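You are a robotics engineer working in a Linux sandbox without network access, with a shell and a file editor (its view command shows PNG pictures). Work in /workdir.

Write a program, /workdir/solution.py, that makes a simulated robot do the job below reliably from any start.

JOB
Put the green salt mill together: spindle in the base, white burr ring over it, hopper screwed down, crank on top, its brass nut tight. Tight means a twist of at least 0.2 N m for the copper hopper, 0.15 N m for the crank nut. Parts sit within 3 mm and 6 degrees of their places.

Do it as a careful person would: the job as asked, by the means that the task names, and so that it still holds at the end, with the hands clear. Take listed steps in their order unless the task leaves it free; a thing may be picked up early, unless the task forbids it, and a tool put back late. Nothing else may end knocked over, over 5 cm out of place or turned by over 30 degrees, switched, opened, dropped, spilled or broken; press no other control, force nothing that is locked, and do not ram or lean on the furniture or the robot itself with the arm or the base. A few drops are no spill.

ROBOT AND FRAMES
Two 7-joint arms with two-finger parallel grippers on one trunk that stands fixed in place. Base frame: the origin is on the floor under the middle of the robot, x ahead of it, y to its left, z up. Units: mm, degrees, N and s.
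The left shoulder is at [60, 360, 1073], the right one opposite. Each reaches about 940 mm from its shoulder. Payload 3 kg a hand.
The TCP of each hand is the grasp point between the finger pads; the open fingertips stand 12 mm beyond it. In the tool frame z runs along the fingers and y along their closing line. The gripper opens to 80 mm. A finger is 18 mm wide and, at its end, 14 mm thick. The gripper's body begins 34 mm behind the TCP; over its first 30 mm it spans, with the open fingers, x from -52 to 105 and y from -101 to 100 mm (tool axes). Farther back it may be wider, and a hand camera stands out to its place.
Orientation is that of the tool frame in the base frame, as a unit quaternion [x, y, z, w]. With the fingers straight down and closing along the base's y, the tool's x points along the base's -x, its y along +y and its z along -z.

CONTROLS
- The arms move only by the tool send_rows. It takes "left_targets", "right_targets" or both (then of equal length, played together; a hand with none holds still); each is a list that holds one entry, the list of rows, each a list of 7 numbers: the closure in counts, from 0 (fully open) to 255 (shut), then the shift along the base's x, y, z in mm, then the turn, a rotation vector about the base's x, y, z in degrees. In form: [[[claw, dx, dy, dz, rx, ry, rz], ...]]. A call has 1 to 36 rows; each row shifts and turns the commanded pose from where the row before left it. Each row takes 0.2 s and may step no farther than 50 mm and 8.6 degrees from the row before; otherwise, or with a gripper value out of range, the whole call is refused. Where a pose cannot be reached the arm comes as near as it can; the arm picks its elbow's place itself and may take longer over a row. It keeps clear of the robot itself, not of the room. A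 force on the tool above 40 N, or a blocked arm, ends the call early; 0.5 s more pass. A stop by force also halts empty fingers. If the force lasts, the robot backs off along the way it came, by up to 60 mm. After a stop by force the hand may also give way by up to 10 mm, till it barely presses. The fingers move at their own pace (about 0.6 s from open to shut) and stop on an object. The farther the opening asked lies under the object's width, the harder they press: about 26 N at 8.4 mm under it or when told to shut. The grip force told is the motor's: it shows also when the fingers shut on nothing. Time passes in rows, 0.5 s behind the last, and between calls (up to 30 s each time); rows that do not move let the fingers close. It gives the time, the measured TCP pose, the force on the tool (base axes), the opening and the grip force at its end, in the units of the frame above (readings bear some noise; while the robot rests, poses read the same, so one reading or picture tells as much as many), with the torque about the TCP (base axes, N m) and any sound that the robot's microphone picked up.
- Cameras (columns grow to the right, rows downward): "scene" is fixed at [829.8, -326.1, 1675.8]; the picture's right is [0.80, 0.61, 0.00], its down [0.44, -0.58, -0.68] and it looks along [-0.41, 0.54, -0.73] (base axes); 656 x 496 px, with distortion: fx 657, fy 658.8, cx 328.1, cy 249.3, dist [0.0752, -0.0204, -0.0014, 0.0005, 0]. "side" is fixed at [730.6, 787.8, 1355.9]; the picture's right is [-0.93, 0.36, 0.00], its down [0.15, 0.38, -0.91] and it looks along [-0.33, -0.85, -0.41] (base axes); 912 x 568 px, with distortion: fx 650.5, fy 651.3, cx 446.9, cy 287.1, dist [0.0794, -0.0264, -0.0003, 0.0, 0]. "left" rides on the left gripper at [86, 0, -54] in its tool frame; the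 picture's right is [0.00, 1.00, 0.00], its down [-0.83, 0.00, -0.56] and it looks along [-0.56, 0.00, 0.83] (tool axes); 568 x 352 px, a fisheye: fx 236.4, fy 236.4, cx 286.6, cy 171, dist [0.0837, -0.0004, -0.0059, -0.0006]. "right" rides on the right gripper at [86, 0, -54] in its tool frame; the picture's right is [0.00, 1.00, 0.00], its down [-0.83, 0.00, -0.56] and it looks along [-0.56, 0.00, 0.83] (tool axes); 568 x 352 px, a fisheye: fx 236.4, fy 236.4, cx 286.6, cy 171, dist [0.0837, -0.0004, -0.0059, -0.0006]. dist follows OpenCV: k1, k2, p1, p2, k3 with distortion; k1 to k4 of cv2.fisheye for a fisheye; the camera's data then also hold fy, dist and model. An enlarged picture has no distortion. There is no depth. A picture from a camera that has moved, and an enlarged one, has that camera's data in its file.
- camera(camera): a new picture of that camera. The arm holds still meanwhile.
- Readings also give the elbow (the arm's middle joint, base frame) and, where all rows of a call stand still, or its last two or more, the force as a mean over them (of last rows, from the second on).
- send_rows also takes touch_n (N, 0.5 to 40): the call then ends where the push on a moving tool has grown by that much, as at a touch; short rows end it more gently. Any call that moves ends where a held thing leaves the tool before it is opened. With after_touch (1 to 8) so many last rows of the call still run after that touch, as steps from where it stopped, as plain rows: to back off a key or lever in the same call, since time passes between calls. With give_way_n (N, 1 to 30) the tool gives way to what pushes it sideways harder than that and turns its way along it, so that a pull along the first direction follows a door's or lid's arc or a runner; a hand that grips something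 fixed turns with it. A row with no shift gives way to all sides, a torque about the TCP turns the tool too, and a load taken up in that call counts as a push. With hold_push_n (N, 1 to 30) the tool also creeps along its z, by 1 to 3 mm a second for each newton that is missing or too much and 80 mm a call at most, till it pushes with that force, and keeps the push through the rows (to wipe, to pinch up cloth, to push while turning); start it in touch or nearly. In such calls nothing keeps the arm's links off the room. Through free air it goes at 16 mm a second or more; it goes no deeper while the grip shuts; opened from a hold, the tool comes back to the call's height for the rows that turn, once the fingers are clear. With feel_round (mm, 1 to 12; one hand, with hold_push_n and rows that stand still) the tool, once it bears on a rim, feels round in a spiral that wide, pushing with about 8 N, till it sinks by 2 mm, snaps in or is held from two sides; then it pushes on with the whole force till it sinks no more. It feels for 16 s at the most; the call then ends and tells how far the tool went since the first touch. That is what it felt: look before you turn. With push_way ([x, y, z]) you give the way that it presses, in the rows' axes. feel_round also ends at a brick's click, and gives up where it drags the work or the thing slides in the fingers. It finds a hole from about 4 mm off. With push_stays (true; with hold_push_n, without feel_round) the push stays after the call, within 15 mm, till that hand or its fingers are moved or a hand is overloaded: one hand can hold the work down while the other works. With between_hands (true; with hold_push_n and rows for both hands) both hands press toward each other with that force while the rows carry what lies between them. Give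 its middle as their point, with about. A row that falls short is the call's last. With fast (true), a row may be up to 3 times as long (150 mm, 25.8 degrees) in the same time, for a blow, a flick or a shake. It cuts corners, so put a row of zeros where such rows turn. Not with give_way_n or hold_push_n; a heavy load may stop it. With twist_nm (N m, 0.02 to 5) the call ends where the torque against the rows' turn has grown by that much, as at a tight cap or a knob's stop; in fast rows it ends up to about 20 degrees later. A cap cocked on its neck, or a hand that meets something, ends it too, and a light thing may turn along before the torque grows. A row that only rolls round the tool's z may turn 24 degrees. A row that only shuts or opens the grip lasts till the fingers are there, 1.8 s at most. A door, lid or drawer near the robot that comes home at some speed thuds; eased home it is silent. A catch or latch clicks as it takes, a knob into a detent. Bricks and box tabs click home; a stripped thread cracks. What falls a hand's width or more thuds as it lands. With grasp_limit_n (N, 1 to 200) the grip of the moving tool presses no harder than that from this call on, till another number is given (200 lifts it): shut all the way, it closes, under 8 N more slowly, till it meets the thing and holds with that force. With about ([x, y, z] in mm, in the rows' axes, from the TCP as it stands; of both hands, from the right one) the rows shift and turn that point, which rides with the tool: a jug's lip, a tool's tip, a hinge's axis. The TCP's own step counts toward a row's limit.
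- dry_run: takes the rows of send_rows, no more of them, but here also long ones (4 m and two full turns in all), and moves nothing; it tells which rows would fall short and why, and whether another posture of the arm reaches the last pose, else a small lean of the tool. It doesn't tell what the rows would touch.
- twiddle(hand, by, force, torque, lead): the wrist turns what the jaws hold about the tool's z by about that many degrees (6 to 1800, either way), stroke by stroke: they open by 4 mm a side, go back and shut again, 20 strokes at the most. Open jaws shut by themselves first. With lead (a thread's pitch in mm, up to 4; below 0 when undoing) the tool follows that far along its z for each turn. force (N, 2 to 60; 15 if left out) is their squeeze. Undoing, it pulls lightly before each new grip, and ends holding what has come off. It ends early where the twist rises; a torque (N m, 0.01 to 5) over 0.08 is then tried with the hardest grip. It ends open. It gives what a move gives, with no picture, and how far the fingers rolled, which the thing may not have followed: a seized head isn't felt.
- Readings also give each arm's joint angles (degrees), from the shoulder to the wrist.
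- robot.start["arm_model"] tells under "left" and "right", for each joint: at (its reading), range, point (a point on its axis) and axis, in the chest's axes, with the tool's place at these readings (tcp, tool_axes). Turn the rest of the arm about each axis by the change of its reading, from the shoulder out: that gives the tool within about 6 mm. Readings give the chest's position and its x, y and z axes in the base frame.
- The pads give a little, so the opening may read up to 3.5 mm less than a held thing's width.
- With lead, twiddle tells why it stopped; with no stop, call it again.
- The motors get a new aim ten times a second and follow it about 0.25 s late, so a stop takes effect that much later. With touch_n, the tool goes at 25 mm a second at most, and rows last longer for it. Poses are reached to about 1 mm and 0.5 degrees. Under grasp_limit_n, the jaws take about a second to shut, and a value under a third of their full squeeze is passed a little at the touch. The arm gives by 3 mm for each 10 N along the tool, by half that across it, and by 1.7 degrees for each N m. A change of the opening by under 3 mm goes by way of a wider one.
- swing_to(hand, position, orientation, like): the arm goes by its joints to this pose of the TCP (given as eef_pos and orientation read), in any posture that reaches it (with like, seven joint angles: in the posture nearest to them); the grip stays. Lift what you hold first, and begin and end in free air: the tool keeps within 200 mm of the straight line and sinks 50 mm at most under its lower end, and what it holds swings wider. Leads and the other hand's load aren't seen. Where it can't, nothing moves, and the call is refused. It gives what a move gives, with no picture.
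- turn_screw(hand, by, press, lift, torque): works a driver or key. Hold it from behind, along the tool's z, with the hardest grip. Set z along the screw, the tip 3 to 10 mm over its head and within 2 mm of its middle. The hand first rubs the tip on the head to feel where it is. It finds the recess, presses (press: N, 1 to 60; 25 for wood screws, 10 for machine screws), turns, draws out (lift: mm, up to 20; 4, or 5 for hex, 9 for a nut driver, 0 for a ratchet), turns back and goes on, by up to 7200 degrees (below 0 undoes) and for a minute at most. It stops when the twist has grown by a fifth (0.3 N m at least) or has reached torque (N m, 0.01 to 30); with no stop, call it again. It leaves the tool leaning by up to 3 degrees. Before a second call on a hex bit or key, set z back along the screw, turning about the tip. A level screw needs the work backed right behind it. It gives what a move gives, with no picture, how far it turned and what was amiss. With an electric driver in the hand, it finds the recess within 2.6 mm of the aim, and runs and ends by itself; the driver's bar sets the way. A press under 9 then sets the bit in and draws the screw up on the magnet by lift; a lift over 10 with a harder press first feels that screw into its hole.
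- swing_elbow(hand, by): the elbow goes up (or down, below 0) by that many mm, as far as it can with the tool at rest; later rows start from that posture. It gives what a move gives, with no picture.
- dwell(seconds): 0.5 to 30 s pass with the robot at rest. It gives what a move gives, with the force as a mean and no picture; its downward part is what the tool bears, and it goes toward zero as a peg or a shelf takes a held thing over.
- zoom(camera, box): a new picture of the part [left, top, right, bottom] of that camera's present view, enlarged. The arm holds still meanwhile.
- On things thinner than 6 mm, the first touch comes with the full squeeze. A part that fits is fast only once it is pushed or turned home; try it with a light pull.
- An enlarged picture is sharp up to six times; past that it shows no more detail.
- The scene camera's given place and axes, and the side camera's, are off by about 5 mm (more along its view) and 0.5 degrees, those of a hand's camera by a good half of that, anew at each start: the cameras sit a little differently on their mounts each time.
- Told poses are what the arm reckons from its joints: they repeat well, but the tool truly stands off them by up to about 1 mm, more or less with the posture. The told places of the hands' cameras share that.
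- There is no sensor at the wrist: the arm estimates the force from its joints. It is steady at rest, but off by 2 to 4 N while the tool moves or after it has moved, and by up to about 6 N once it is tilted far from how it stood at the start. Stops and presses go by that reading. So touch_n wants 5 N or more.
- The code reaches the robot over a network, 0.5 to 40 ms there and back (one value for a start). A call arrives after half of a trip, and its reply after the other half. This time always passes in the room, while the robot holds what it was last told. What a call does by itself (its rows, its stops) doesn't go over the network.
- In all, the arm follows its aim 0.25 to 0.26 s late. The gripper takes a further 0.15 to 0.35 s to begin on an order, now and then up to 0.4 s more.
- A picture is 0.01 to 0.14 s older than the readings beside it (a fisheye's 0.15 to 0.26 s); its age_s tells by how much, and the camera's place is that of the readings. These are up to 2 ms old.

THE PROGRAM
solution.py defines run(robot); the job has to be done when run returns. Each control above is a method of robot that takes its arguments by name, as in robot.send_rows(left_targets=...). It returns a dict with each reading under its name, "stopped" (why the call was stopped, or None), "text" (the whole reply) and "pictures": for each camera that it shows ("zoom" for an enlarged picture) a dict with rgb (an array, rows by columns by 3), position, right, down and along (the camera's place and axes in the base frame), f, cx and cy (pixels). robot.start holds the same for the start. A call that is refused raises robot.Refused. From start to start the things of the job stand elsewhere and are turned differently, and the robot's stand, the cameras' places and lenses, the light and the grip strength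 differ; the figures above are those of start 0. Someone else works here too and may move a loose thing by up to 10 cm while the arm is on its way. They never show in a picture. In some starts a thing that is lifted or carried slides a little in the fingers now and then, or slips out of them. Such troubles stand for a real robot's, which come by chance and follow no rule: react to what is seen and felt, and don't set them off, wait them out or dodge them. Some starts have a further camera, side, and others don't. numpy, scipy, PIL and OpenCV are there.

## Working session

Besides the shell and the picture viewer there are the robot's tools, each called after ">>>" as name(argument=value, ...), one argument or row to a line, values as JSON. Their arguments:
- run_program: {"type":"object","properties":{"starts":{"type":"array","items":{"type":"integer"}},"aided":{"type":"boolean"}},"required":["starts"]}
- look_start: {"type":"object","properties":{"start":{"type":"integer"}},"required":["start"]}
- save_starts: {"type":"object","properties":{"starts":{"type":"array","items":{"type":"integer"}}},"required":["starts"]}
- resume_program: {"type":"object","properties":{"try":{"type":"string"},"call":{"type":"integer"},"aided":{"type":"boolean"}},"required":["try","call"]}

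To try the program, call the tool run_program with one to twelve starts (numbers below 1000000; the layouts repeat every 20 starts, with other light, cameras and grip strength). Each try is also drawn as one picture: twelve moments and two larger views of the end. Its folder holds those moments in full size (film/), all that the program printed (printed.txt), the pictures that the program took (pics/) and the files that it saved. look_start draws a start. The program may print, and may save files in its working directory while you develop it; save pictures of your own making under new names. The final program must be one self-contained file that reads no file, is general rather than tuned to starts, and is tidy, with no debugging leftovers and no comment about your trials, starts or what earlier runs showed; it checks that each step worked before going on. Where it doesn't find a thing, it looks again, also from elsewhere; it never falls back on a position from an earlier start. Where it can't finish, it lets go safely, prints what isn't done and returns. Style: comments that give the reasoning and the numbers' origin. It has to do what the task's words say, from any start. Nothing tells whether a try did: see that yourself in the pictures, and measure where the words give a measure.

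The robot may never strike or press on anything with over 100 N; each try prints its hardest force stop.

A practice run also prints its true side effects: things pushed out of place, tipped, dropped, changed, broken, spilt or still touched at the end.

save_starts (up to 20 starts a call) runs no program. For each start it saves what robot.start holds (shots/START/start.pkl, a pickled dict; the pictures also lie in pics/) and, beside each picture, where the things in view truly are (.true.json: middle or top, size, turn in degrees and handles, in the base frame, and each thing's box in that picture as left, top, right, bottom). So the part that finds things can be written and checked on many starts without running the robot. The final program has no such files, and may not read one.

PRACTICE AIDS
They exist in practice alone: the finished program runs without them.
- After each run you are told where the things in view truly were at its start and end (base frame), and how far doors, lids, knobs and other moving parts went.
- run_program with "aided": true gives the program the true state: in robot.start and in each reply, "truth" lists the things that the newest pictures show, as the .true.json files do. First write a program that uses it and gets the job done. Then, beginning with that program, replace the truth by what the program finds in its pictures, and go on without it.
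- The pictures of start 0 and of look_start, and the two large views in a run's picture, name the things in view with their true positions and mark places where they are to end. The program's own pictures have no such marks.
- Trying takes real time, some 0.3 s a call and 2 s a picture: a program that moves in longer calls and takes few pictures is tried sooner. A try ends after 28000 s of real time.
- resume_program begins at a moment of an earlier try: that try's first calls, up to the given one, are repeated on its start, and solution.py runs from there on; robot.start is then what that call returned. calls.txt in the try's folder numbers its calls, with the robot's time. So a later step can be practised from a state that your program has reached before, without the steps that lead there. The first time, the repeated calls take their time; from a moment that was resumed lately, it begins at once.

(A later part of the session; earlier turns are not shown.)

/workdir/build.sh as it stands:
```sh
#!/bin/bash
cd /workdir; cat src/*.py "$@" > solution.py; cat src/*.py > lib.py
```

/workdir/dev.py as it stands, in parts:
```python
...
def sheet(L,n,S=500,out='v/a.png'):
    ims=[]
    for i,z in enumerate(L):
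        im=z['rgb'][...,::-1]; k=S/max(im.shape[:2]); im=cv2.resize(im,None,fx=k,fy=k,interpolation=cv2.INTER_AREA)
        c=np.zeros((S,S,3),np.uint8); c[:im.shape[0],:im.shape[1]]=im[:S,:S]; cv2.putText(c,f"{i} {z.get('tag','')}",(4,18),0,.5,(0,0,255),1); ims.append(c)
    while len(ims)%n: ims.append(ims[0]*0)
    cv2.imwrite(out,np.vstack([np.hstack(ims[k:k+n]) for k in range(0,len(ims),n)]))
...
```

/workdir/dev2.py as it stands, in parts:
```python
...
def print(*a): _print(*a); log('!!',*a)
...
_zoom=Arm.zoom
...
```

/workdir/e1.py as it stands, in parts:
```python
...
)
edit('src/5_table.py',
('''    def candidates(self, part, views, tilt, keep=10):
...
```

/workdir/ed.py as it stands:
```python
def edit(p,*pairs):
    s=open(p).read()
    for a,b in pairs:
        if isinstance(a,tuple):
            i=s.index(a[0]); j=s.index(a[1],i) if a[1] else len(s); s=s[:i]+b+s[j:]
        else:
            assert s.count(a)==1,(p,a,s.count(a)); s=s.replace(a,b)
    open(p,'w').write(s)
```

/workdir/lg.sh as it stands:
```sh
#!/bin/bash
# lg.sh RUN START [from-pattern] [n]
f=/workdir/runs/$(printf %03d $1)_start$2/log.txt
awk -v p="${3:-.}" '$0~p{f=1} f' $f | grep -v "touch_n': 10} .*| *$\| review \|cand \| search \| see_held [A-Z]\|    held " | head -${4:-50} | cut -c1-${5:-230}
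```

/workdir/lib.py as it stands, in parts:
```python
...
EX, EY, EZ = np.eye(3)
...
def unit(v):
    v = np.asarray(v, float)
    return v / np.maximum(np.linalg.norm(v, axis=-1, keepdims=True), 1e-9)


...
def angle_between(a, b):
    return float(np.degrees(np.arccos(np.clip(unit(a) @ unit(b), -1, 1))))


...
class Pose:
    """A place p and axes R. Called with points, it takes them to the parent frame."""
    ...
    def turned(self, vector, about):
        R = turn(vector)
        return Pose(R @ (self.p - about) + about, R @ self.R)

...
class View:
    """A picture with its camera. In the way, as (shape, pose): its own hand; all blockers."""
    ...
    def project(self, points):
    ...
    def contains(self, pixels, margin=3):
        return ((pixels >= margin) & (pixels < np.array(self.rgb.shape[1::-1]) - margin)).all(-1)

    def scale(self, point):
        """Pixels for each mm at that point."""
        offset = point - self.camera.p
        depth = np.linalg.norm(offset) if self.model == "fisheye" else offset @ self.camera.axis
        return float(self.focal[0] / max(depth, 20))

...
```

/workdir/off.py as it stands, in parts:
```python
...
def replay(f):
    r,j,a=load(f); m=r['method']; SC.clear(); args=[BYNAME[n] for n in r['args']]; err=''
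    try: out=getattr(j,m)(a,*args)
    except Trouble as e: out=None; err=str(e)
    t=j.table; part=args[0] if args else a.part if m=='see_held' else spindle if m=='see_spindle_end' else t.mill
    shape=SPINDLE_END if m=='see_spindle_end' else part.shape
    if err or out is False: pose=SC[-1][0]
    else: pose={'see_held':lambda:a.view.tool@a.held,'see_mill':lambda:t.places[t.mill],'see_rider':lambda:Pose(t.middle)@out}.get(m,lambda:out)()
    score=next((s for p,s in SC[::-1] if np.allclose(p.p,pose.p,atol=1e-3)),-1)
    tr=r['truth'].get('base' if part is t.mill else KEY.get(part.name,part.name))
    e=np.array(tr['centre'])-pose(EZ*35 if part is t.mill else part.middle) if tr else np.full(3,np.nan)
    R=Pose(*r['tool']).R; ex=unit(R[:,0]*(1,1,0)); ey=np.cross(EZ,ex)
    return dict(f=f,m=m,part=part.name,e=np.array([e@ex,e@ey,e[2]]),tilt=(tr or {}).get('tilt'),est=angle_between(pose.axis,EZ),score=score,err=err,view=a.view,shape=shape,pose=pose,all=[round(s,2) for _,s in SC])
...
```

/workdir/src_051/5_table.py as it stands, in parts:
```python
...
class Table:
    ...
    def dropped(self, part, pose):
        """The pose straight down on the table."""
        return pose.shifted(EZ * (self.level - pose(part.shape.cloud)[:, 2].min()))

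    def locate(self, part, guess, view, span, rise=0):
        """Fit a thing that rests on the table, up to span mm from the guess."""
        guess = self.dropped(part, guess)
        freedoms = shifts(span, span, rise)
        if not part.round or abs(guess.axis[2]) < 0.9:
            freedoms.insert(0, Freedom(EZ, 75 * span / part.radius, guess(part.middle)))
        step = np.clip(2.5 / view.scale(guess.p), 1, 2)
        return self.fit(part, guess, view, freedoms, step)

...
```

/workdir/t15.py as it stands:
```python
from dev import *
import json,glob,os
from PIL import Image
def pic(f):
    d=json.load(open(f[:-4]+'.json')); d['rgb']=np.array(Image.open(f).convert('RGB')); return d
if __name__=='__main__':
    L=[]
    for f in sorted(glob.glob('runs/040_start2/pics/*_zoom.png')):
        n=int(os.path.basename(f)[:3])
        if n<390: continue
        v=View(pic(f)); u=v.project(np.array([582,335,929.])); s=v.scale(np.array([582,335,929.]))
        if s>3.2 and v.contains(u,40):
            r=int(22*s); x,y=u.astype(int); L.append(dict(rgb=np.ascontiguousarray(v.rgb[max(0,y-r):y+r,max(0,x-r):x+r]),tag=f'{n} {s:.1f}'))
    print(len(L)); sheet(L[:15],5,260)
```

View /workdir/runs/052_start34/film.png

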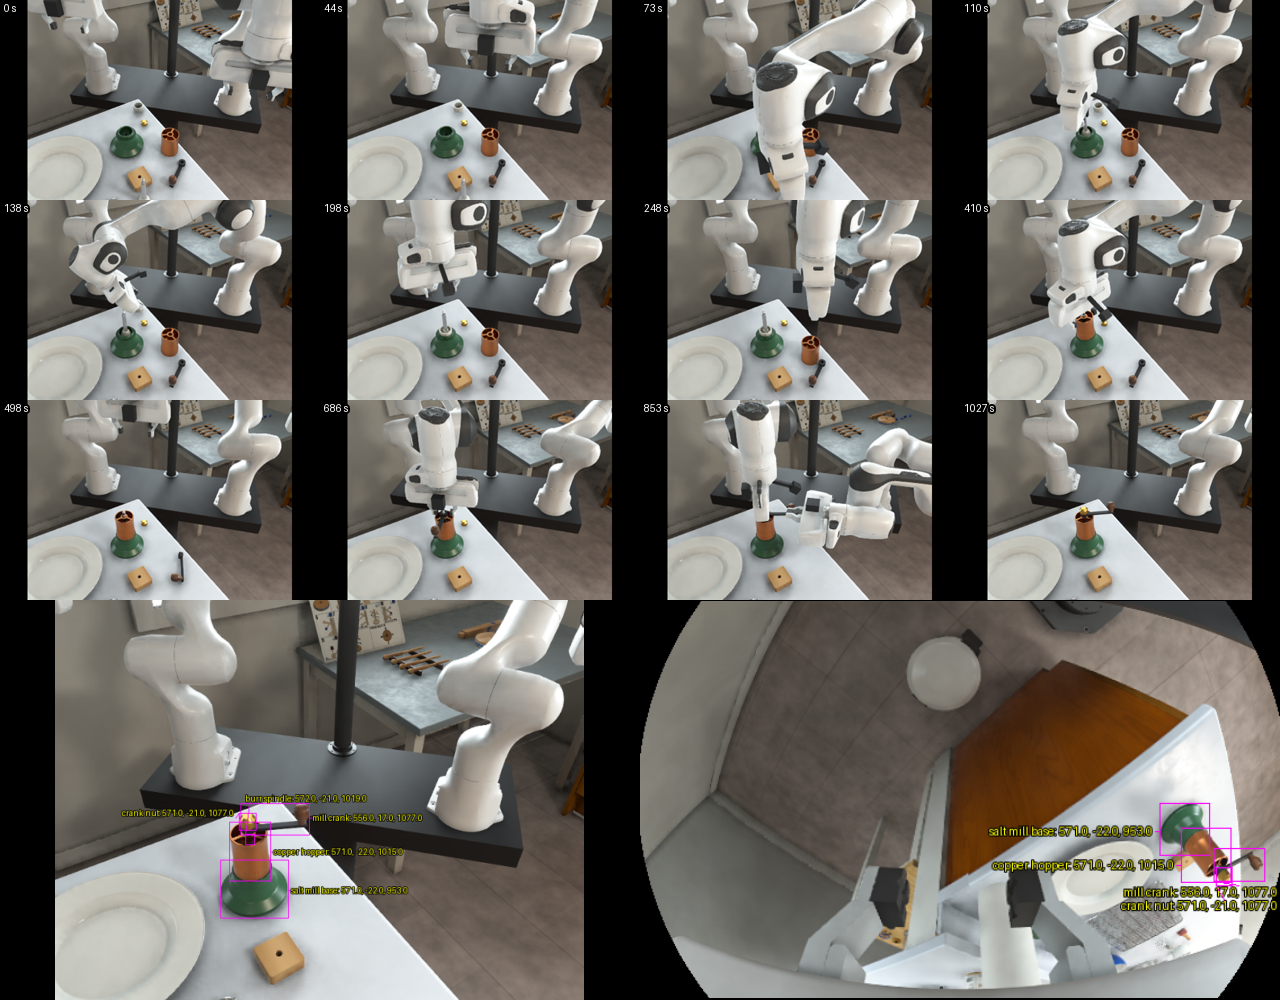

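```bash
cd /workdir && python3 - <<'E'
from ed import edit
edit('src/5_table.py',
('''        """Fit a thing that rests on the table, up to span mm from the guess."""
        guess = self.dropped(part, guess)
''','''        """Fit a thing that has come to rest on the table, up to span mm from the guess."""
        lean = angle_between(guess.axis, EZ)
        topple = min((abs(tilt) - lean for tilt in (0, *part.fallen)), key=abs)
        guess = guess.turned(unit(np.cross(EZ, guess.axis)) * topple, guess(part.middle))
        guess = self.dropped(part, guess)
'''))
edit('off.py',("Pose(t.middle)@out","Pose(t.middle)@(out or Pose())"))
E
./build.sh dev2.py; python3 off.py see_loose - '05*' | cut -c1-150 | tail -32
```

```text
051/15:029 nut      e=[0.4, -0.1, -0.0] tilt 0/0.0 s=0.92 [0.92] 
051/16:001 spindle  e=[1.5, 0.1, 0.5] tilt 0/0.0 s=0.58 [0.58] 
051/16:006 burr ring e=[-0.4, 0.3, 0.4] tilt 0/0.0 s=0.81 [0.81] 
051/16:011 hopper   e=[0.2, 0.3, 0.0] tilt 0/0.0 s=0.81 [0.81] 
051/16:020 crank    e=[-0.8, -0.8, 0.0] tilt 0/0.0 s=0.87 [0.87] 
051/16:026 nut      e=[0.4, 0.3, -0.3] tilt 0/0.0 s=0.88 [0.88] 
051/18:001 spindle  e=[0.7, 0.2, 0.2] tilt 0/0.0 s=0.54 [0.54] 
051/18:006 burr ring e=[-0.4, -0.3, 0.7] tilt 0/0.0 s=0.79 [0.79] 
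051/18:011 hopper   e=[-58.2, -13.0, -0.9] tilt 0/0.0 s=0.09 [0.09] the hopper is no longer there
051/18:012 hopper   e=[0.2, 0.3, 0.4] tilt 0/0.0 s=0.86 [0.86] 
051/18:021 crank    e=[-0.4, -0.3, -0.1] tilt 0/0.0 s=0.85 [0.85] 
051/18:030 nut      e=[0.9, 0.2, -0.3] tilt 0/0.0 s=0.83 [0.83] 
051/19:001 spindle  e=[1.1, -0.3, 0.7] tilt 0/0.0 s=0.70 [0.7] 
051/19:006 burr ring e=[20.6, -49.5, 0.7] tilt 0/0.0 s=0.05 [0.05] the burr ring is no longer there
051/19:007 burr ring e=[-0.3, 0.5, 0.2] tilt 0/0.0 s=0.90 [0.9] 
051/19:008 burr ring e=[0.5, -0.2, 0.4] tilt 0/0.0 s=0.91 [0.91] 
051/19:013 hopper   e=[0.9, 0.0, 0.2] tilt 0/0.0 s=0.89 [0.89] 
051/19:022 crank    e=[0.0, 0.2, -0.0] tilt 0/0.0 s=0.90 [0.9] 
051/19:031 nut      e=[0.5, -0.5, -0.1] tilt 0/0.0 s=0.94 [0.94] 
051/30:001 spindle  e=[0.1, 1.2, -1.1] tilt 0/0.0 s=0.70 [0.7] 
051/30:006 burr ring e=[-0.7, 0.7, 0.2] tilt 0/0.0 s=0.87 [0.87] 
051/30:011 hopper   e=[-0.1, 0.6, 0.3] tilt 0/0.0 s=0.86 [0.86] 
051/30:020 crank    e=[-1.8, -0.4, -0.2] tilt 0/0.0 s=0.86 [0.86] 
051/30:026 nut      e=[0.9, 0.9, -0.7] tilt 0/0.0 s=0.89 [0.89] 
051/34:001 spindle  e=[1.5, -0.5, 0.1] tilt 0/0.0 s=0.66 [0.66] 
051/34:006 burr ring e=[0.5, -0.3, 0.4] tilt 0/0.0 s=0.88 [0.88] 
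051/34:011 hopper   e=[1.1, -0.6, 0.1] tilt 0/0.0 s=0.90 [0.9] 
051/34:012 hopper   e=[0.6, -0.8, 0.3] tilt 0/0.0 s=0.89 [0.89] 
051/34:021 crank    e=[-0.1, -1.1, 0.1] tilt 0/0.0 s=0.92 [0.92] 
052/34:001 crank    e=[0.8, -1.2, -0.0] tilt 77/77.0 s=0.74 [0.74] 
052/34:003 crank    e=[-1.0, 0.4, 0.6] tilt 0/0.0 s=0.86 [0.86] 
052/34:009 nut      e=[0.5, -0.6, 0.6] tilt 0/0.0 s=0.91 [0.91] 
```

>>> run_program(
  starts=[44,52,54,42,57,40,41,43,45,46,47,48],
  aided=true,
)

```text
start 44: the program ran to its end; ended at 239 s after 150 calls; force stops 0; side effects: none; picture: runs/053_start44/film.png
truly, at the start (base frame, mm): salt mill base middle [618.0, -67.0, 953.0], turned -85.0 degrees; burr spindle middle [618.0, 145.0, 976.0], turned -21.0 degrees; burr ring middle [500.0, -11.0, 929.0], turned -110.0 degrees; mill crank middle [545.0, 90.0, 937.0], turned -71.0 degrees; copper hopper middle [615.0, -228.0, 955.0], turned 115.0 degrees; crank nut middle [537.0, -188.0, 926.0], turned -43.0 degrees; spindle block middle [647.0, 75.0, 928.0], turned -90.0 degrees; cooling rack middle [855.0, 290.0, 927.0], turned -90.0 degrees
truly, at the end (base frame, mm): salt mill base middle [618.0, -67.0, 953.0], turned -85.0 degrees; burr spindle middle [619.0, -67.0, 1018.0], turned -48.0 degrees; burr ring middle [485.0, 29.0, 938.0], turned -159.0 degrees; mill crank middle [545.0, 90.0, 937.0], turned -71.0 degrees; copper hopper middle [615.0, -228.0, 955.0], turned 115.0 degrees; crank nut middle [537.0, -188.0, 926.0], turned -43.0 degrees
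truly, parts that move: end drawer slides from 0 (shut) to 400 (open) mm: 0 at the start, 0 to 0 on the way, 0 at the end; linen drawer slides from 0 (shut) to 400 (open) mm: 0 at the start, 0 to 0 on the way, 0 at the end
burr ring: the burr ring slipped out of the fingers
burr ring: no hand gets at the burr ring
burr ring: no hand gets at the burr ring
Gave up: the burr ring could not be mounted. Not done: burr ring, hopper, crank, nut

start 52: the program ran to its end; ended at 855 s after 370 calls; force stops 0; side effects: none; picture: runs/053_start52/film.png
truly, at the start (base frame, mm): salt mill base middle [546.0, 76.0, 953.0], turned -76.0 degrees; burr spindle middle [489.0, 329.0, 976.0], turned 138.0 degrees; burr ring middle [560.0, 344.0, 929.0], turned 144.0 degrees; mill crank middle [460.0, 219.0, 937.0], turned -90.0 degrees; copper hopper middle [430.0, -54.0, 955.0], turned 39.0 degrees; crank nut middle [602.0, -33.0, 926.0], turned -114.0 degrees; spindle block middle [597.0, 225.0, 928.0], turned -90.0 degrees
truly, at the end (base frame, mm): salt mill base middle [545.0, 77.0, 953.0], turned -89.0 degrees; burr spindle middle [545.0, 76.0, 1019.0], turned -139.0 degrees; burr ring middle [545.0, 77.0, 985.0], turned -81.0 degrees; mill crank middle [559.0, 37.0, 1077.0], turned -71.0 degrees; copper hopper middle [545.0, 77.0, 1015.0], turned -27.0 degrees; crank nut middle [545.0, 76.0, 1077.0], turned 173.0 degrees
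truly, parts that move: end drawer slides from 0 (shut) to 400 (open) mm: 0 at the start, 0 to 0 on the way, 0 at the end; linen drawer slides from 0 (shut) to 400 (open) mm: 0 at the start, 0 to 0 on the way, 0 at the end
hopper: the hopper is no longer there
nut: the nut slipped out of the fingers
nut: the nut is no longer there
The mill is together.

start 54: the program ran to its end; ended at 860 s after 366 calls; force stops 0; side effects: none; picture: runs/053_start54/film.png
truly, at the start (base frame, mm): salt mill base middle [571.0, -22.0, 953.0], turned -124.0 degrees; burr spindle middle [751.0, 87.0, 976.0], turned 106.0 degrees; burr ring middle [385.0, -38.0, 929.0], turned -1.0 degrees; mill crank middle [642.0, 159.0, 937.0], turned -12.0 degrees; copper hopper middle [556.0, 119.0, 955.0], turned 49.0 degrees; crank nut middle [460.0, 6.0, 926.0], turned -86.0 degrees; spindle block middle [687.0, 55.0, 928.0], turned -135.0 degrees; dinner plate middle [725.0, -187.0, 930.0], turned -135.0 degrees; kitchen roll middle [785.0, -410.0, 1033.0], turned -135.0 degrees
truly, at the end (base frame, mm): salt mill base middle [571.0, -22.0, 953.0], turned -140.0 degrees; burr spindle middle [571.0, -22.0, 1019.0], turned 34.0 degrees; burr ring middle [571.0, -22.0, 985.0], turned -112.0 degrees; mill crank middle [579.0, -63.0, 1077.0], turned -78.0 degrees; copper hopper middle [571.0, -22.0, 1015.0], turned -42.0 degrees; crank nut middle [571.0, -23.0, 1077.0], turned 65.0 degrees
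truly, parts that move: end drawer slides from 0 (shut) to 400 (open) mm: 0 at the start, 0 to 0 on the way, 0 at the end; linen drawer slides from 0 (shut) to 400 (open) mm: 0 at the start, 0 to 0 on the way, 0 at the end
nut: the nut slipped out of the fingers
The mill is together.

start 42: the program ran to its end; ended at 936 s after 411 calls; force stops 0; side effects: none; picture: runs/053_start42/film.png
truly, at the start (base frame, mm): salt mill base middle [488.0, 90.0, 953.0], turned -97.0 degrees; burr spindle middle [434.0, 160.0, 928.0], turned -85.0 degrees; burr ring middle [546.0, -53.0, 929.0], turned 55.0 degrees; mill crank middle [426.0, 271.0, 937.0], turned 86.0 degrees; copper hopper middle [457.0, -93.0, 955.0], turned -55.0 degrees; crank nut middle [569.0, 316.0, 926.0], turned -123.0 degrees; spindle block middle [507.0, 230.0, 928.0], turned -96.0 degrees; dinner plate middle [745.0, 80.0, 930.0], turned -90.0 degrees
truly, at the end (base frame, mm): salt mill base middle [488.0, 90.0, 953.0], turned -110.0 degrees; burr spindle middle [487.0, 90.0, 1019.0], turned 78.0 degrees; burr ring middle [487.0, 91.0, 985.0], turned -67.0 degrees; mill crank middle [484.0, 49.0, 1077.0], turned -94.0 degrees; copper hopper middle [488.0, 90.0, 1015.0], turned -128.0 degrees; crank nut middle [487.0, 89.0, 1077.0], turned 78.0 degrees; spindle block middle [507.0, 230.0, 928.0], turned -96.0 degrees
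truly, parts that move: end drawer slides from 0 (shut) to 400 (open) mm: 0 at the start, 0 to 0 on the way, 0 at the end
spindle: the fingers did not get hold of the spindle
spindle: as it is held, the spindle cannot be brought to the mill
The mill is together.

start 57: the program ran to its end; ended at 1045 s after 510 calls; force stops 0; side effects: none; picture: runs/053_start57/film.png
truly, at the start (base frame, mm): salt mill base middle [507.0, 100.0, 953.0], turned -90.0 degrees; burr spindle middle [445.0, 160.0, 928.0], turned -70.0 degrees; burr ring middle [437.0, 5.0, 929.0], turned 86.0 degrees; mill crank middle [443.0, 291.0, 937.0], turned 126.0 degrees; copper hopper middle [549.0, -33.0, 955.0], turned -34.0 degrees; crank nut middle [416.0, 125.0, 926.0], turned 70.0 degrees; spindle block middle [549.0, 226.0, 928.0], turned -89.0 degrees; cooling rack middle [755.0, 440.0, 927.0], turned -90.0 degrees; dinner plate middle [745.0, 80.0, 930.0], turned -90.0 degrees
truly, at the end (base frame, mm): salt mill base middle [507.0, 100.0, 953.0], turned -101.0 degrees; burr spindle middle [507.0, 100.0, 1019.0], turned 105.0 degrees; burr ring middle [507.0, 100.0, 985.0], turned 124.0 degrees; mill crank middle [523.0, 62.0, 1077.0], turned -67.0 degrees; copper hopper middle [507.0, 100.0, 1015.0], turned -106.0 degrees; crank nut middle [507.0, 100.0, 1077.0], turned -142.0 degrees
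truly, parts that move: end drawer slides from 0 (shut) to 400 (open) mm: 0 at the start, 0 to 0 on the way, 0 at the end
spindle: the spindle slipped out of the fingers
crank: the crank slipped out of the fingers
The mill is together.

start 40: the program ran to its end; ended at 799 s after 336 calls; force stops 0; side effects: none; picture: runs/053_start40/film.png
truly, at the start (base frame, mm): salt mill base middle [527.0, 154.0, 953.0], turned -92.0 degrees; burr spindle middle [494.0, 262.0, 976.0], turned -29.0 degrees; burr ring middle [514.0, 5.0, 929.0], turned 69.0 degrees; mill crank middle [436.0, 176.0, 937.0], turned -89.0 degrees; copper hopper middle [589.0, 11.0, 955.0], turned 10.0 degrees; crank nut middle [603.0, 340.0, 926.0], turned -10.0 degrees; spindle block middle [597.0, 275.0, 928.0], turned -90.0 degrees; cooling rack middle [805.0, 490.0, 927.0], turned -90.0 degrees; dinner plate middle [795.0, 130.0, 930.0], turned -90.0 degrees
truly, at the end (base frame, mm): salt mill base middle [525.0, 154.0, 953.0], turned -105.0 degrees; burr spindle middle [525.0, 154.0, 1019.0], turned -12.0 degrees; burr ring middle [525.0, 154.0, 985.0], turned 63.0 degrees; mill crank middle [543.0, 117.0, 1077.0], turned -64.0 degrees; copper hopper middle [525.0, 154.0, 1015.0], turned -70.0 degrees; crank nut middle [525.0, 154.0, 1077.0], turned -71.0 degrees
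truly, parts that move: end drawer slides from 0 (shut) to 400 (open) mm: 0 at the start, 0 to 0 on the way, 0 at the end; linen drawer slides from 0 (shut) to 400 (open) mm: 0 at the start, 0 to 0 on the way, 0 at the end
The mill is together.

start 41: the program ran to its end; ended at 858 s after 382 calls; force stops 0; side effects: none; picture: runs/053_start41/film.png
truly, at the start (base frame, mm): salt mill base middle [570.0, 63.0, 953.0], turned -93.0 degrees; burr spindle middle [561.0, 256.0, 976.0], turned -159.0 degrees; burr ring middle [491.0, -91.0, 929.0], turned 86.0 degrees; mill crank middle [507.0, 224.0, 937.0], turned 84.0 degrees; copper hopper middle [595.0, -69.0, 955.0], turned 46.0 degrees; crank nut middle [514.0, -35.0, 926.0], turned 104.0 degrees; spindle block middle [597.0, 175.0, 928.0], turned -90.0 degrees; cooling rack middle [805.0, 390.0, 927.0], turned -90.0 degrees; dinner plate middle [795.0, 30.0, 930.0], turned -90.0 degrees
truly, at the end (base frame, mm): salt mill base middle [570.0, 64.0, 953.0], turned -98.0 degrees; burr spindle middle [570.0, 63.0, 1019.0], turned 100.0 degrees; burr ring middle [570.0, 63.0, 985.0], turned 66.0 degrees; mill crank middle [583.0, 24.0, 1077.0], turned -72.0 degrees; copper hopper middle [570.0, 64.0, 1015.0], turned -7.0 degrees; crank nut middle [570.0, 63.0, 1077.0], turned -56.0 degrees
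truly, parts that move: end drawer slides from 0 (shut) to 400 (open) mm: 0 at the start, 0 to 0 on the way, 0 at the end; linen drawer slides from 0 (shut) to 400 (open) mm: 0 at the start, 0 to 0 on the way, 0 at the end
nut: the nut slipped out of the fingers
nut: the nut is no longer there
The mill is together.

start 43: the program ran to its end; ended at 991 s after 422 calls; force stops 0; side effects: none; picture: runs/053_start43/film.png
truly, at the start (base frame, mm): salt mill base middle [644.0, -77.0, 953.0], turned 118.0 degrees; burr spindle middle [686.0, 188.0, 976.0], turned -86.0 degrees; burr ring middle [560.0, -223.0, 929.0], turned -66.0 degrees; mill crank middle [592.0, 35.0, 937.0], turned -5.0 degrees; copper hopper middle [686.0, -213.0, 955.0], turned 41.0 degrees; crank nut middle [604.0, 88.0, 926.0], turned 10.0 degrees; spindle block middle [697.0, 75.0, 928.0], turned -90.0 degrees
truly, at the end (base frame, mm): salt mill base middle [644.0, -76.0, 953.0], turned 106.0 degrees; burr spindle middle [644.0, -76.0, 1019.0], turned -16.0 degrees; burr ring middle [644.0, -76.0, 985.0], turned -69.0 degrees; mill crank middle [629.0, -38.0, 1077.0], turned 112.0 degrees; copper hopper middle [644.0, -76.0, 1015.0], turned -111.0 degrees; crank nut middle [644.0, -76.0, 1077.0], turned -46.0 degrees
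truly, parts that move: end drawer slides from 0 (shut) to 400 (open) mm: 0 at the start, 0 to 0 on the way, 0 at the end; linen drawer slides from 0 (shut) to 400 (open) mm: 0 at the start, 0 to 0 on the way, 0 at the end
hopper: the hopper slipped out of the fingers
The mill is together.

start 45: the program ran to its end; ended at 1068 s after 457 calls; force stops 0; side effects: none; picture: runs/053_start45/film.png
truly, at the start (base frame, mm): salt mill base middle [511.0, -8.0, 953.0], turned -102.0 degrees; burr spindle middle [482.0, 93.0, 976.0], turned -17.0 degrees; burr ring middle [393.0, -15.0, 929.0], turned 74.0 degrees; mill crank middle [424.0, 236.0, 937.0], turned -128.0 degrees; copper hopper middle [486.0, -130.0, 955.0], turned -98.0 degrees; crank nut middle [562.0, 242.0, 926.0], turned 72.0 degrees; spindle block middle [547.0, 125.0, 928.0], turned -90.0 degrees; cooling rack middle [755.0, 340.0, 927.0], turned -90.0 degrees; dinner plate middle [745.0, -20.0, 930.0], turned -90.0 degrees; kitchen roll middle [945.0, -135.0, 1033.0], turned -90.0 degrees
truly, at the end (base frame, mm): salt mill base middle [511.0, -8.0, 953.0], turned -107.0 degrees; burr spindle middle [510.0, -9.0, 1019.0], turned -42.0 degrees; burr ring middle [511.0, -9.0, 985.0], turned 104.0 degrees; mill crank middle [508.0, -50.0, 1077.0], turned -93.0 degrees; copper hopper middle [511.0, -8.0, 1015.0], turned -159.0 degrees; crank nut middle [510.0, -9.0, 1077.0], turned -50.0 degrees
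truly, parts that move: end drawer slides from 0 (shut) to 400 (open) mm: 0 at the start, 0 to 0 on the way, 0 at the end
nut: the nut slipped out of the fingers
nut: the nut takes a twist of only 0.05 N m
The mill is together.

start 46: the program ran to its end; ended at 627 s after 421 calls; force stops 0; side effects: none; picture: runs/053_start46/film.png
truly, at the start (base frame, mm): salt mill base middle [422.0, 50.0, 953.0], turned -42.0 degrees; burr spindle middle [530.0, 202.0, 976.0], turned 27.0 degrees; burr ring middle [555.0, -190.0, 929.0], turned 56.0 degrees; mill crank middle [438.0, 178.0, 937.0], turned -20.0 degrees; copper hopper middle [489.0, -102.0, 955.0], turned 25.0 degrees; crank nut middle [463.0, -180.0, 926.0], turned -124.0 degrees; spindle block middle [547.0, 125.0, 928.0], turned -90.0 degrees; cooling rack middle [755.0, 340.0, 927.0], turned -90.0 degrees; dinner plate middle [745.0, -20.0, 930.0], turned -90.0 degrees; kitchen roll middle [945.0, -135.0, 1033.0], turned -90.0 degrees
truly, at the end (base frame, mm): salt mill base middle [422.0, 50.0, 953.0], turned -42.0 degrees; burr spindle middle [422.0, 50.0, 1018.0], turned 3.0 degrees; burr ring middle [422.0, 50.0, 985.0], turned 149.0 degrees; mill crank middle [438.0, 178.0, 937.0], turned -20.0 degrees; copper hopper middle [551.0, -111.0, 946.0], turned 83.0 degrees; crank nut middle [463.0, -180.0, 926.0], turned -124.0 degrees
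truly, parts that move: end drawer slides from 0 (shut) to 400 (open) mm: 0 at the start, 0 to 0 on the way, 0 at the end
hopper: the hopper slipped out of the fingers
hopper: the fingers did not get hold of the hopper
hopper: the fingers did not get hold of the hopper
hopper: the fingers did not get hold of the hopper
hopper: the fingers did not get hold of the hopper
hopper: the fingers did not get hold of the hopper
hopper: the fingers did not get hold of the hopper
hopper: the fingers did not get hold of the hopper
hopper: the fingers did not get hold of the hopper
hopper: the fingers did not get hold of the hopper
hopper: the fingers did not get hold of the hopper
hopper: the fingers did not get hold of the hopper
Gave up: the hopper could not be mounted. Not done: hopper, crank, nut

start 47: the program ran to its end; ended at 833 s after 361 calls; force stops 0; side effects: none; picture: runs/053_start47/film.png
truly, at the start (base frame, mm): salt mill base middle [576.0, 70.0, 953.0], turned 89.0 degrees; burr spindle middle [499.0, 179.0, 976.0], turned -60.0 degrees; burr ring middle [471.0, -40.0, 929.0], turned 5.0 degrees; mill crank middle [488.0, 234.0, 937.0], turned 176.0 degrees; copper hopper middle [570.0, -51.0, 955.0], turned 67.0 degrees; crank nut middle [527.0, -126.0, 926.0], turned 50.0 degrees; spindle block middle [597.0, 175.0, 928.0], turned -90.0 degrees; cooling rack middle [805.0, 390.0, 927.0], turned -90.0 degrees; dinner plate middle [795.0, 30.0, 930.0], turned -90.0 degrees
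truly, at the end (base frame, mm): salt mill base middle [575.0, 71.0, 953.0], turned 75.0 degrees; burr spindle middle [575.0, 72.0, 1019.0], turned 52.0 degrees; burr ring middle [575.0, 71.0, 985.0], turned -24.0 degrees; mill crank middle [555.0, 108.0, 1077.0], turned 119.0 degrees; copper hopper middle [575.0, 71.0, 1015.0], turned -35.0 degrees; crank nut middle [575.0, 72.0, 1077.0], turned 82.0 degrees
truly, parts that move: end drawer slides from 0 (shut) to 400 (open) mm: 0 at the start, 0 to 0 on the way, 0 at the end; linen drawer slides from 0 (shut) to 400 (open) mm: 0 at the start, 0 to 0 on the way, 0 at the end
burr ring: the burr ring slipped out of the fingers
The mill is together.

start 48: the program ran to its end; ended at 854 s after 406 calls; force stops 0; side effects: none; picture: runs/053_start48/film.png
truly, at the start (base frame, mm): salt mill base middle [485.0, 257.0, 953.0], turned 2.0 degrees; burr spindle middle [616.0, 358.0, 976.0], turned 78.0 degrees; burr ring middle [507.0, 15.0, 929.0], turned -31.0 degrees; mill crank middle [504.0, 420.0, 937.0], turned -68.0 degrees; copper hopper middle [597.0, 66.0, 955.0], turned 44.0 degrees; crank nut middle [582.0, 166.0, 926.0], turned 111.0 degrees; spindle block middle [597.0, 275.0, 928.0], turned -90.0 degrees; dinner plate middle [795.0, 130.0, 930.0], turned -90.0 degrees; cooling rack middle [805.0, 490.0, 927.0], turned -90.0 degrees
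truly, at the end (base frame, mm): salt mill base middle [484.0, 256.0, 953.0], turned -8.0 degrees; burr spindle middle [484.0, 255.0, 1019.0], turned 176.0 degrees; burr ring middle [484.0, 256.0, 985.0], turned 123.0 degrees; mill crank middle [507.0, 221.0, 1077.0], turned -56.0 degrees; copper hopper middle [484.0, 256.0, 1015.0], turned -25.0 degrees; crank nut middle [484.0, 255.0, 1077.0], turned 144.0 degrees
truly, parts that move: linen drawer slides from 0 (shut) to 400 (open) mm: 0 at the start, 0 to 0 on the way, 0 at the end; end drawer slides from 0 (shut) to 400 (open) mm: 0 at the start, 0 to 0 on the way, 0 at the end
The mill is together.
```

```bash
cd /workdir; python3 slips.py '053*' | cut -c1-200; echo; ./lg.sh 53 44 "slipped out" 40 200; echo ------; ./lg.sh 53 46 "slipped out" 44 220
```

```text
053_start40 5 
053_start41 7 nut h=21 ht0 gf=22.0 -> d=65 z=926 tilt 0
053_start42 7 
053_start43 6 hopper h=61 ht0 gf=41.1 -> d=98 z=947 tilt 91
053_start44 4 ring h=77 ht42 gf=39.6 -> d=42 z=938 tilt 90
053_start45 6 nut h=57 ht0 gf=21.2 -> d=8 z=926 tilt 0
053_start46 14 hopper h=144 ht0 gf=24.4 -> d=63 z=947 tilt 91
053_start47 6 ring h=47 ht42 gf=33.7 -> d=7 z=929 tilt 0
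053_start48 5 
053_start52 8 nut h=60 ht0 gf=29.8 -> d=16 z=930 tilt 90
053_start54 6 
053_start57 7 spindle h=63 ht50 gf=21.8 -> d=14 z=928 tilt 96; crank h=70 ht0 gf=22.0 -> d=29 z=937 tilt 0

!! burr ring: the burr ring slipped out of the fingers
[159.8 cpu 33] recover
[166.3 cpu 33] pick burr ring
[166.3 cpu 33] plan_grasp burr ring
    -> right [497.6, -10.3, 940.3] yaw 150 tilt -42
    truth [('ring', [485.0, 29.0, 938.0], -159.0, 90)]
    fit#34 identify RING [447.2, 59.3, 937.5] ax[89.5, 0.5] side yaw90.5 s=0.34 moved [-0.0, 0.4, 0.0]
    fit#35 identify RING [451.3, 56.8, 917.6] ax[0.0, 0.0] up yaw129.4 s=0.17 moved [-1.0, -0.6, 0.0]
    fit#36 identify RING [447.2, 59.3, 937.5] ax[89.6, 0.4] side yaw90.4 s=0.34 moved [-1.6, 0.1, 0.0]
    fit#37 identify RING [554.9, -108.1, 937.5] ax[51.8, 38.2] side yaw128.2 s=0.33 moved [-0.3, 3.5, 0.0]
    fit#38 identify RING [555.2, -106.4, 917.6] ax[0.0, 0.0] up yaw-65.8 s=0.12 moved [-2.2, 2.4, 0.0]
    fit#39 identify RING [551.5, -104.8, 937.5] ax[51.1, 38.9] side yaw128.9 s=0.32 moved [0.1, -1.6, 0.0]
[174.2 cpu 42] go_to_lookout
    fit#40 identify RING [464.1, 92.0, 937.5] ax[-70.5, 19.5] side yaw-109.5 s=0.56 moved [-0.2, 2.3, 0.0]
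    fit#41 identify RING [470.1, 111.2, 917.6] ax[0.0, 0.0] up yaw64.4 s=0.12 moved [1.3, 1.3, 0.0]
    fit#42 identify RING [465.7, 93.2, 937.5] ax[-69.9, 20.1] side yaw-110.1 s=0.47 moved [1.3, 1.5, 0.0]
[189.0 cpu 50] go_to_lookout
    fit#43 identify RING [1073.0, -111.6, 937.5] ax[-19.6, -70.4] side yaw-19.6 s=0.72 moved [3.6, -0.8, 0.0]
    fit#44 identify RING [1078.3, -115.7, 917.6] ax[0.0, 0.0] up yaw-17.9 s=0.19 moved [2.1, -0.4, 0.0]
    fit#45 identify RING [1061.5, -131.9, 937.5] ax[19.2, 70.8] side yaw160.8 s=0.64 moved [-0.7, -0.2, 0.0]
[205.6 cpu 58] plan_grasp burr ring
!! burr ring: no hand gets at the burr ring
[205.6 cpu 59] recover
[216.5 cpu 59] pick burr ring
[216.5 cpu 59] go_to_lookout
    fit#46 identify RING [886.1, 255.1, 937.5] ax[-34.7, 55.3] side yaw-145.3 s=0.77 moved [5.1, 3.4, 0.0]
    fit#47 identify RING [855.3, 255.2, 917.6] ax[0.0, 0.0] up yaw34.1 s=0.09 moved [-3.1, -1.0, 0.0]
    fit#48 identify RING [852.3, 255.0, 937.5] ax[33.2, -56.8] side yaw33.2 s=0.00 moved [0.0, 0.0, 0.0]
[225.6 cpu 66] plan_grasp burr ring
!! burr ring: no hand gets at the burr ring
[236.4 cpu 66] recover
!! Gave up: the burr ring could not be mounted. Not done: burr ring, hopper, crank, nut
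------
!! hopper: the hopper slipped out of the fingers
[227.0 cpu 39] recover
[232.1 cpu 39] pick hopper
[232.1 cpu 39] plan_grasp hopper
    -> right [488.2, -102.1, 982.1] yaw 75 tilt -0
    truth [('hopper', [551.0, -106.0, 947.0], 79.0, 91)]
    fit#45 identify HOPPER [584.9, -120.0, 946.5] ax[-67.5, 22.5] side yaw-112.5 s=0.65 moved [-0.1, 1.1, 0.0]
    fit#46 identify HOPPER [533.1, -120.6, 917.4] ax[0.0, 0.0] up yaw44.4 s=0.15 moved [0.9, -1.3, 0.0]
    fit#47 identify HOPPER [584.9, -120.0, 946.5] ax[-67.5, 22.5] side yaw-112.5 s=0.65 moved [-0.2, -2.3, 0.0]
[236.6 cpu 46] plan_grasp hopper
    -> right [526.1, -95.6, 948.3] yaw 157 tilt -50
[250.7 cpu 47] plan_grasp hopper
    -> right [526.3, -95.5, 948.3] yaw 157 tilt -50
    fit#50 see_loose HOPPER [586.1, -119.0, 945.6] ax[-69.6, 20.3] side yaw-110.3 s=0.50 moved [1.3, 1.6, -1.0]
    [276.2] right send_rows {'touch_n': 7} -> [526.0, -97.2, 950.1] yaw 160 tilt 50 w=70.9 gf=0.0 F=[-0.1, 1.8, 0.0] Tz=0.23 | 
    [277.4] right send_rows {'touch_n': 7} -> [525.9, -97.4, 947.3] yaw 160 tilt 50 w=70.9 gf=0.1 F=[-0.1, 2.5, 0.0] Tz=0.04 | 
    [278.9] right send_rows {'grasp_limit_n': 200} -> [525.8, -97.3, 947.3] yaw 160 tilt 50 w=57.6 gf=24.3 F=[-0.2, 3.2, 0.0] Tz=0.04 | 
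!! hopper: the fingers did not get hold of the hopper
[278.9 cpu 48] recover
[284.9 cpu 48] pick hopper
[284.9 cpu 48] plan_grasp hopper
    -> right [526.4, -96.8, 947.4] yaw 160 tilt -50
    truth [('hopper', [552.0, -104.0, 947.0], 95.0, 91)]
[289.1 cpu 48] plan_grasp hopper
    -> right [527.5, -95.7, 948.3] yaw 160 tilt -50
    fit#53 see_loose HOPPER [585.3, -117.7, 945.3] ax[-67.2, 22.8] side yaw-112.8 s=0.48 moved [-1.8, 0.1, -1.3]
    [307.1] right send_rows {'touch_n': 7} -> [527.4, -92.9, 950.4] yaw 157 tilt 50 w=70.6 gf=0.0 F=[-1.2, 2.7, -0.6] Tz=0.13 | 
    [308.2] right send_rows {'touch_n': 7} -> [527.2, -93.0, 947.4] yaw 157 tilt 50 w=70.6 gf=0.1 F=[-1.2, 2.9, -0.3] Tz=0.23 | 
    [309.8] right send_rows {'grasp_limit_n': 200} -> [527.2, -93.0, 947.5] yaw 157 tilt 50 w=58.3 gf=24.3 F=[-1.6, 2.8, -0.2] Tz=0.19 | 
!! hopper: the fingers did not get hold of the hopper
[309.8 cpu 49] recover
[315.6 cpu 49] pick hopper
[315.6 cpu 49] plan_grasp hopper
    -> right [526.6, -93.0, 947.1] yaw 157 tilt -50
    truth [('hopper', [551.0, -107.0, 947.0], 74.0, 91)]
[319.8 cpu 50] plan_grasp hopper
    -> right [525.9, -98.7, 948.3] yaw 162 tilt -50
    fit#56 see_loose HOPPER [585.1, -118.8, 945.1] ax[-71.0, 19.0] side yaw-109.0 s=0.48 moved [-1.3, -0.1, -1.4]
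    [345.4] right send_rows {'touch_n': 7} -> [525.3, -97.9, 950.1] yaw 161 tilt 50 w=70.9 gf=0.0 F=[-2.0, 1.4, -0.5] Tz=0.39 | 
    [346.6] right send_rows {'touch_n': 7} -> [525.1, -98.0, 946.8] yaw 161 tilt 50 w=70.9 gf=0.1 F=[-1.9, 1.6, -0.2] Tz=0.32 | 
    [347.9] right send_rows {'grasp_limit_n': 200} -> [525.3, -97.9, 947.1] yaw 161 tilt 50 w=57.2 gf=23.3 F=[-1.3, 2.0, 0.0] Tz=0.13 | 
!! hopper: the fingers did not get hold of the hopper
[347.9 cpu 51] recover
[353.9 cpu 51] pick hopper
```

View /workdir/runs/053_start44/film.png

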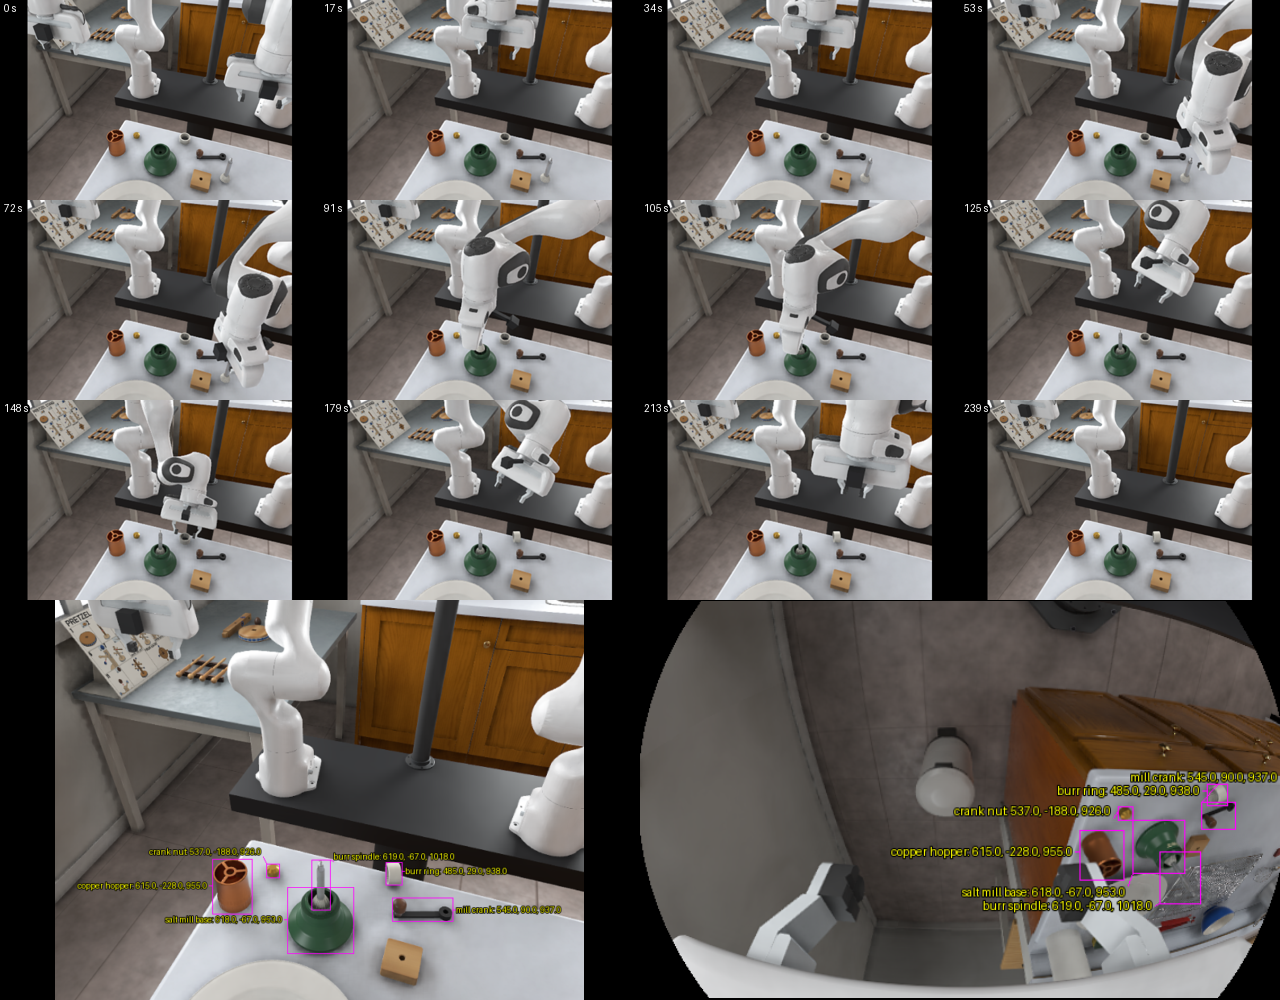

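```bash
cd /workdir && cat > t19.py <<'E'
from t15 import *
import sys
def crops(run,P,lo,hi,rad,mins=0):
    L=[]
    for f in sorted(glob.glob(f'runs/{run}/pics/*_zoom.png')):
        n=int(os.path.basename(f)[:3])
        if not lo<=n<=hi: continue
        v=View(pic(f)); u=v.project(P); s=v.scale(P)
        if v.contains(u,10) and s>mins:
            r=int(rad*s); x,y=u.astype(int); L.append(dict(rgb=np.ascontiguousarray(v.rgb[max(0,y-r):y+r,max(0,x-r):x+r]),tag=f'{n} {s:.1f}'))
    return L
if __name__=='__main__':
    A=crops('053_start44',np.array((485,29,938.)),105,999,50)
    B=crops('053_start46',np.array((551,-106,947.)),165,230,65)
    print(len(A),len(B)); sheet(A[:8]+B[:8],4,380)
E
python3 t19.py
```

```text
4 6
```

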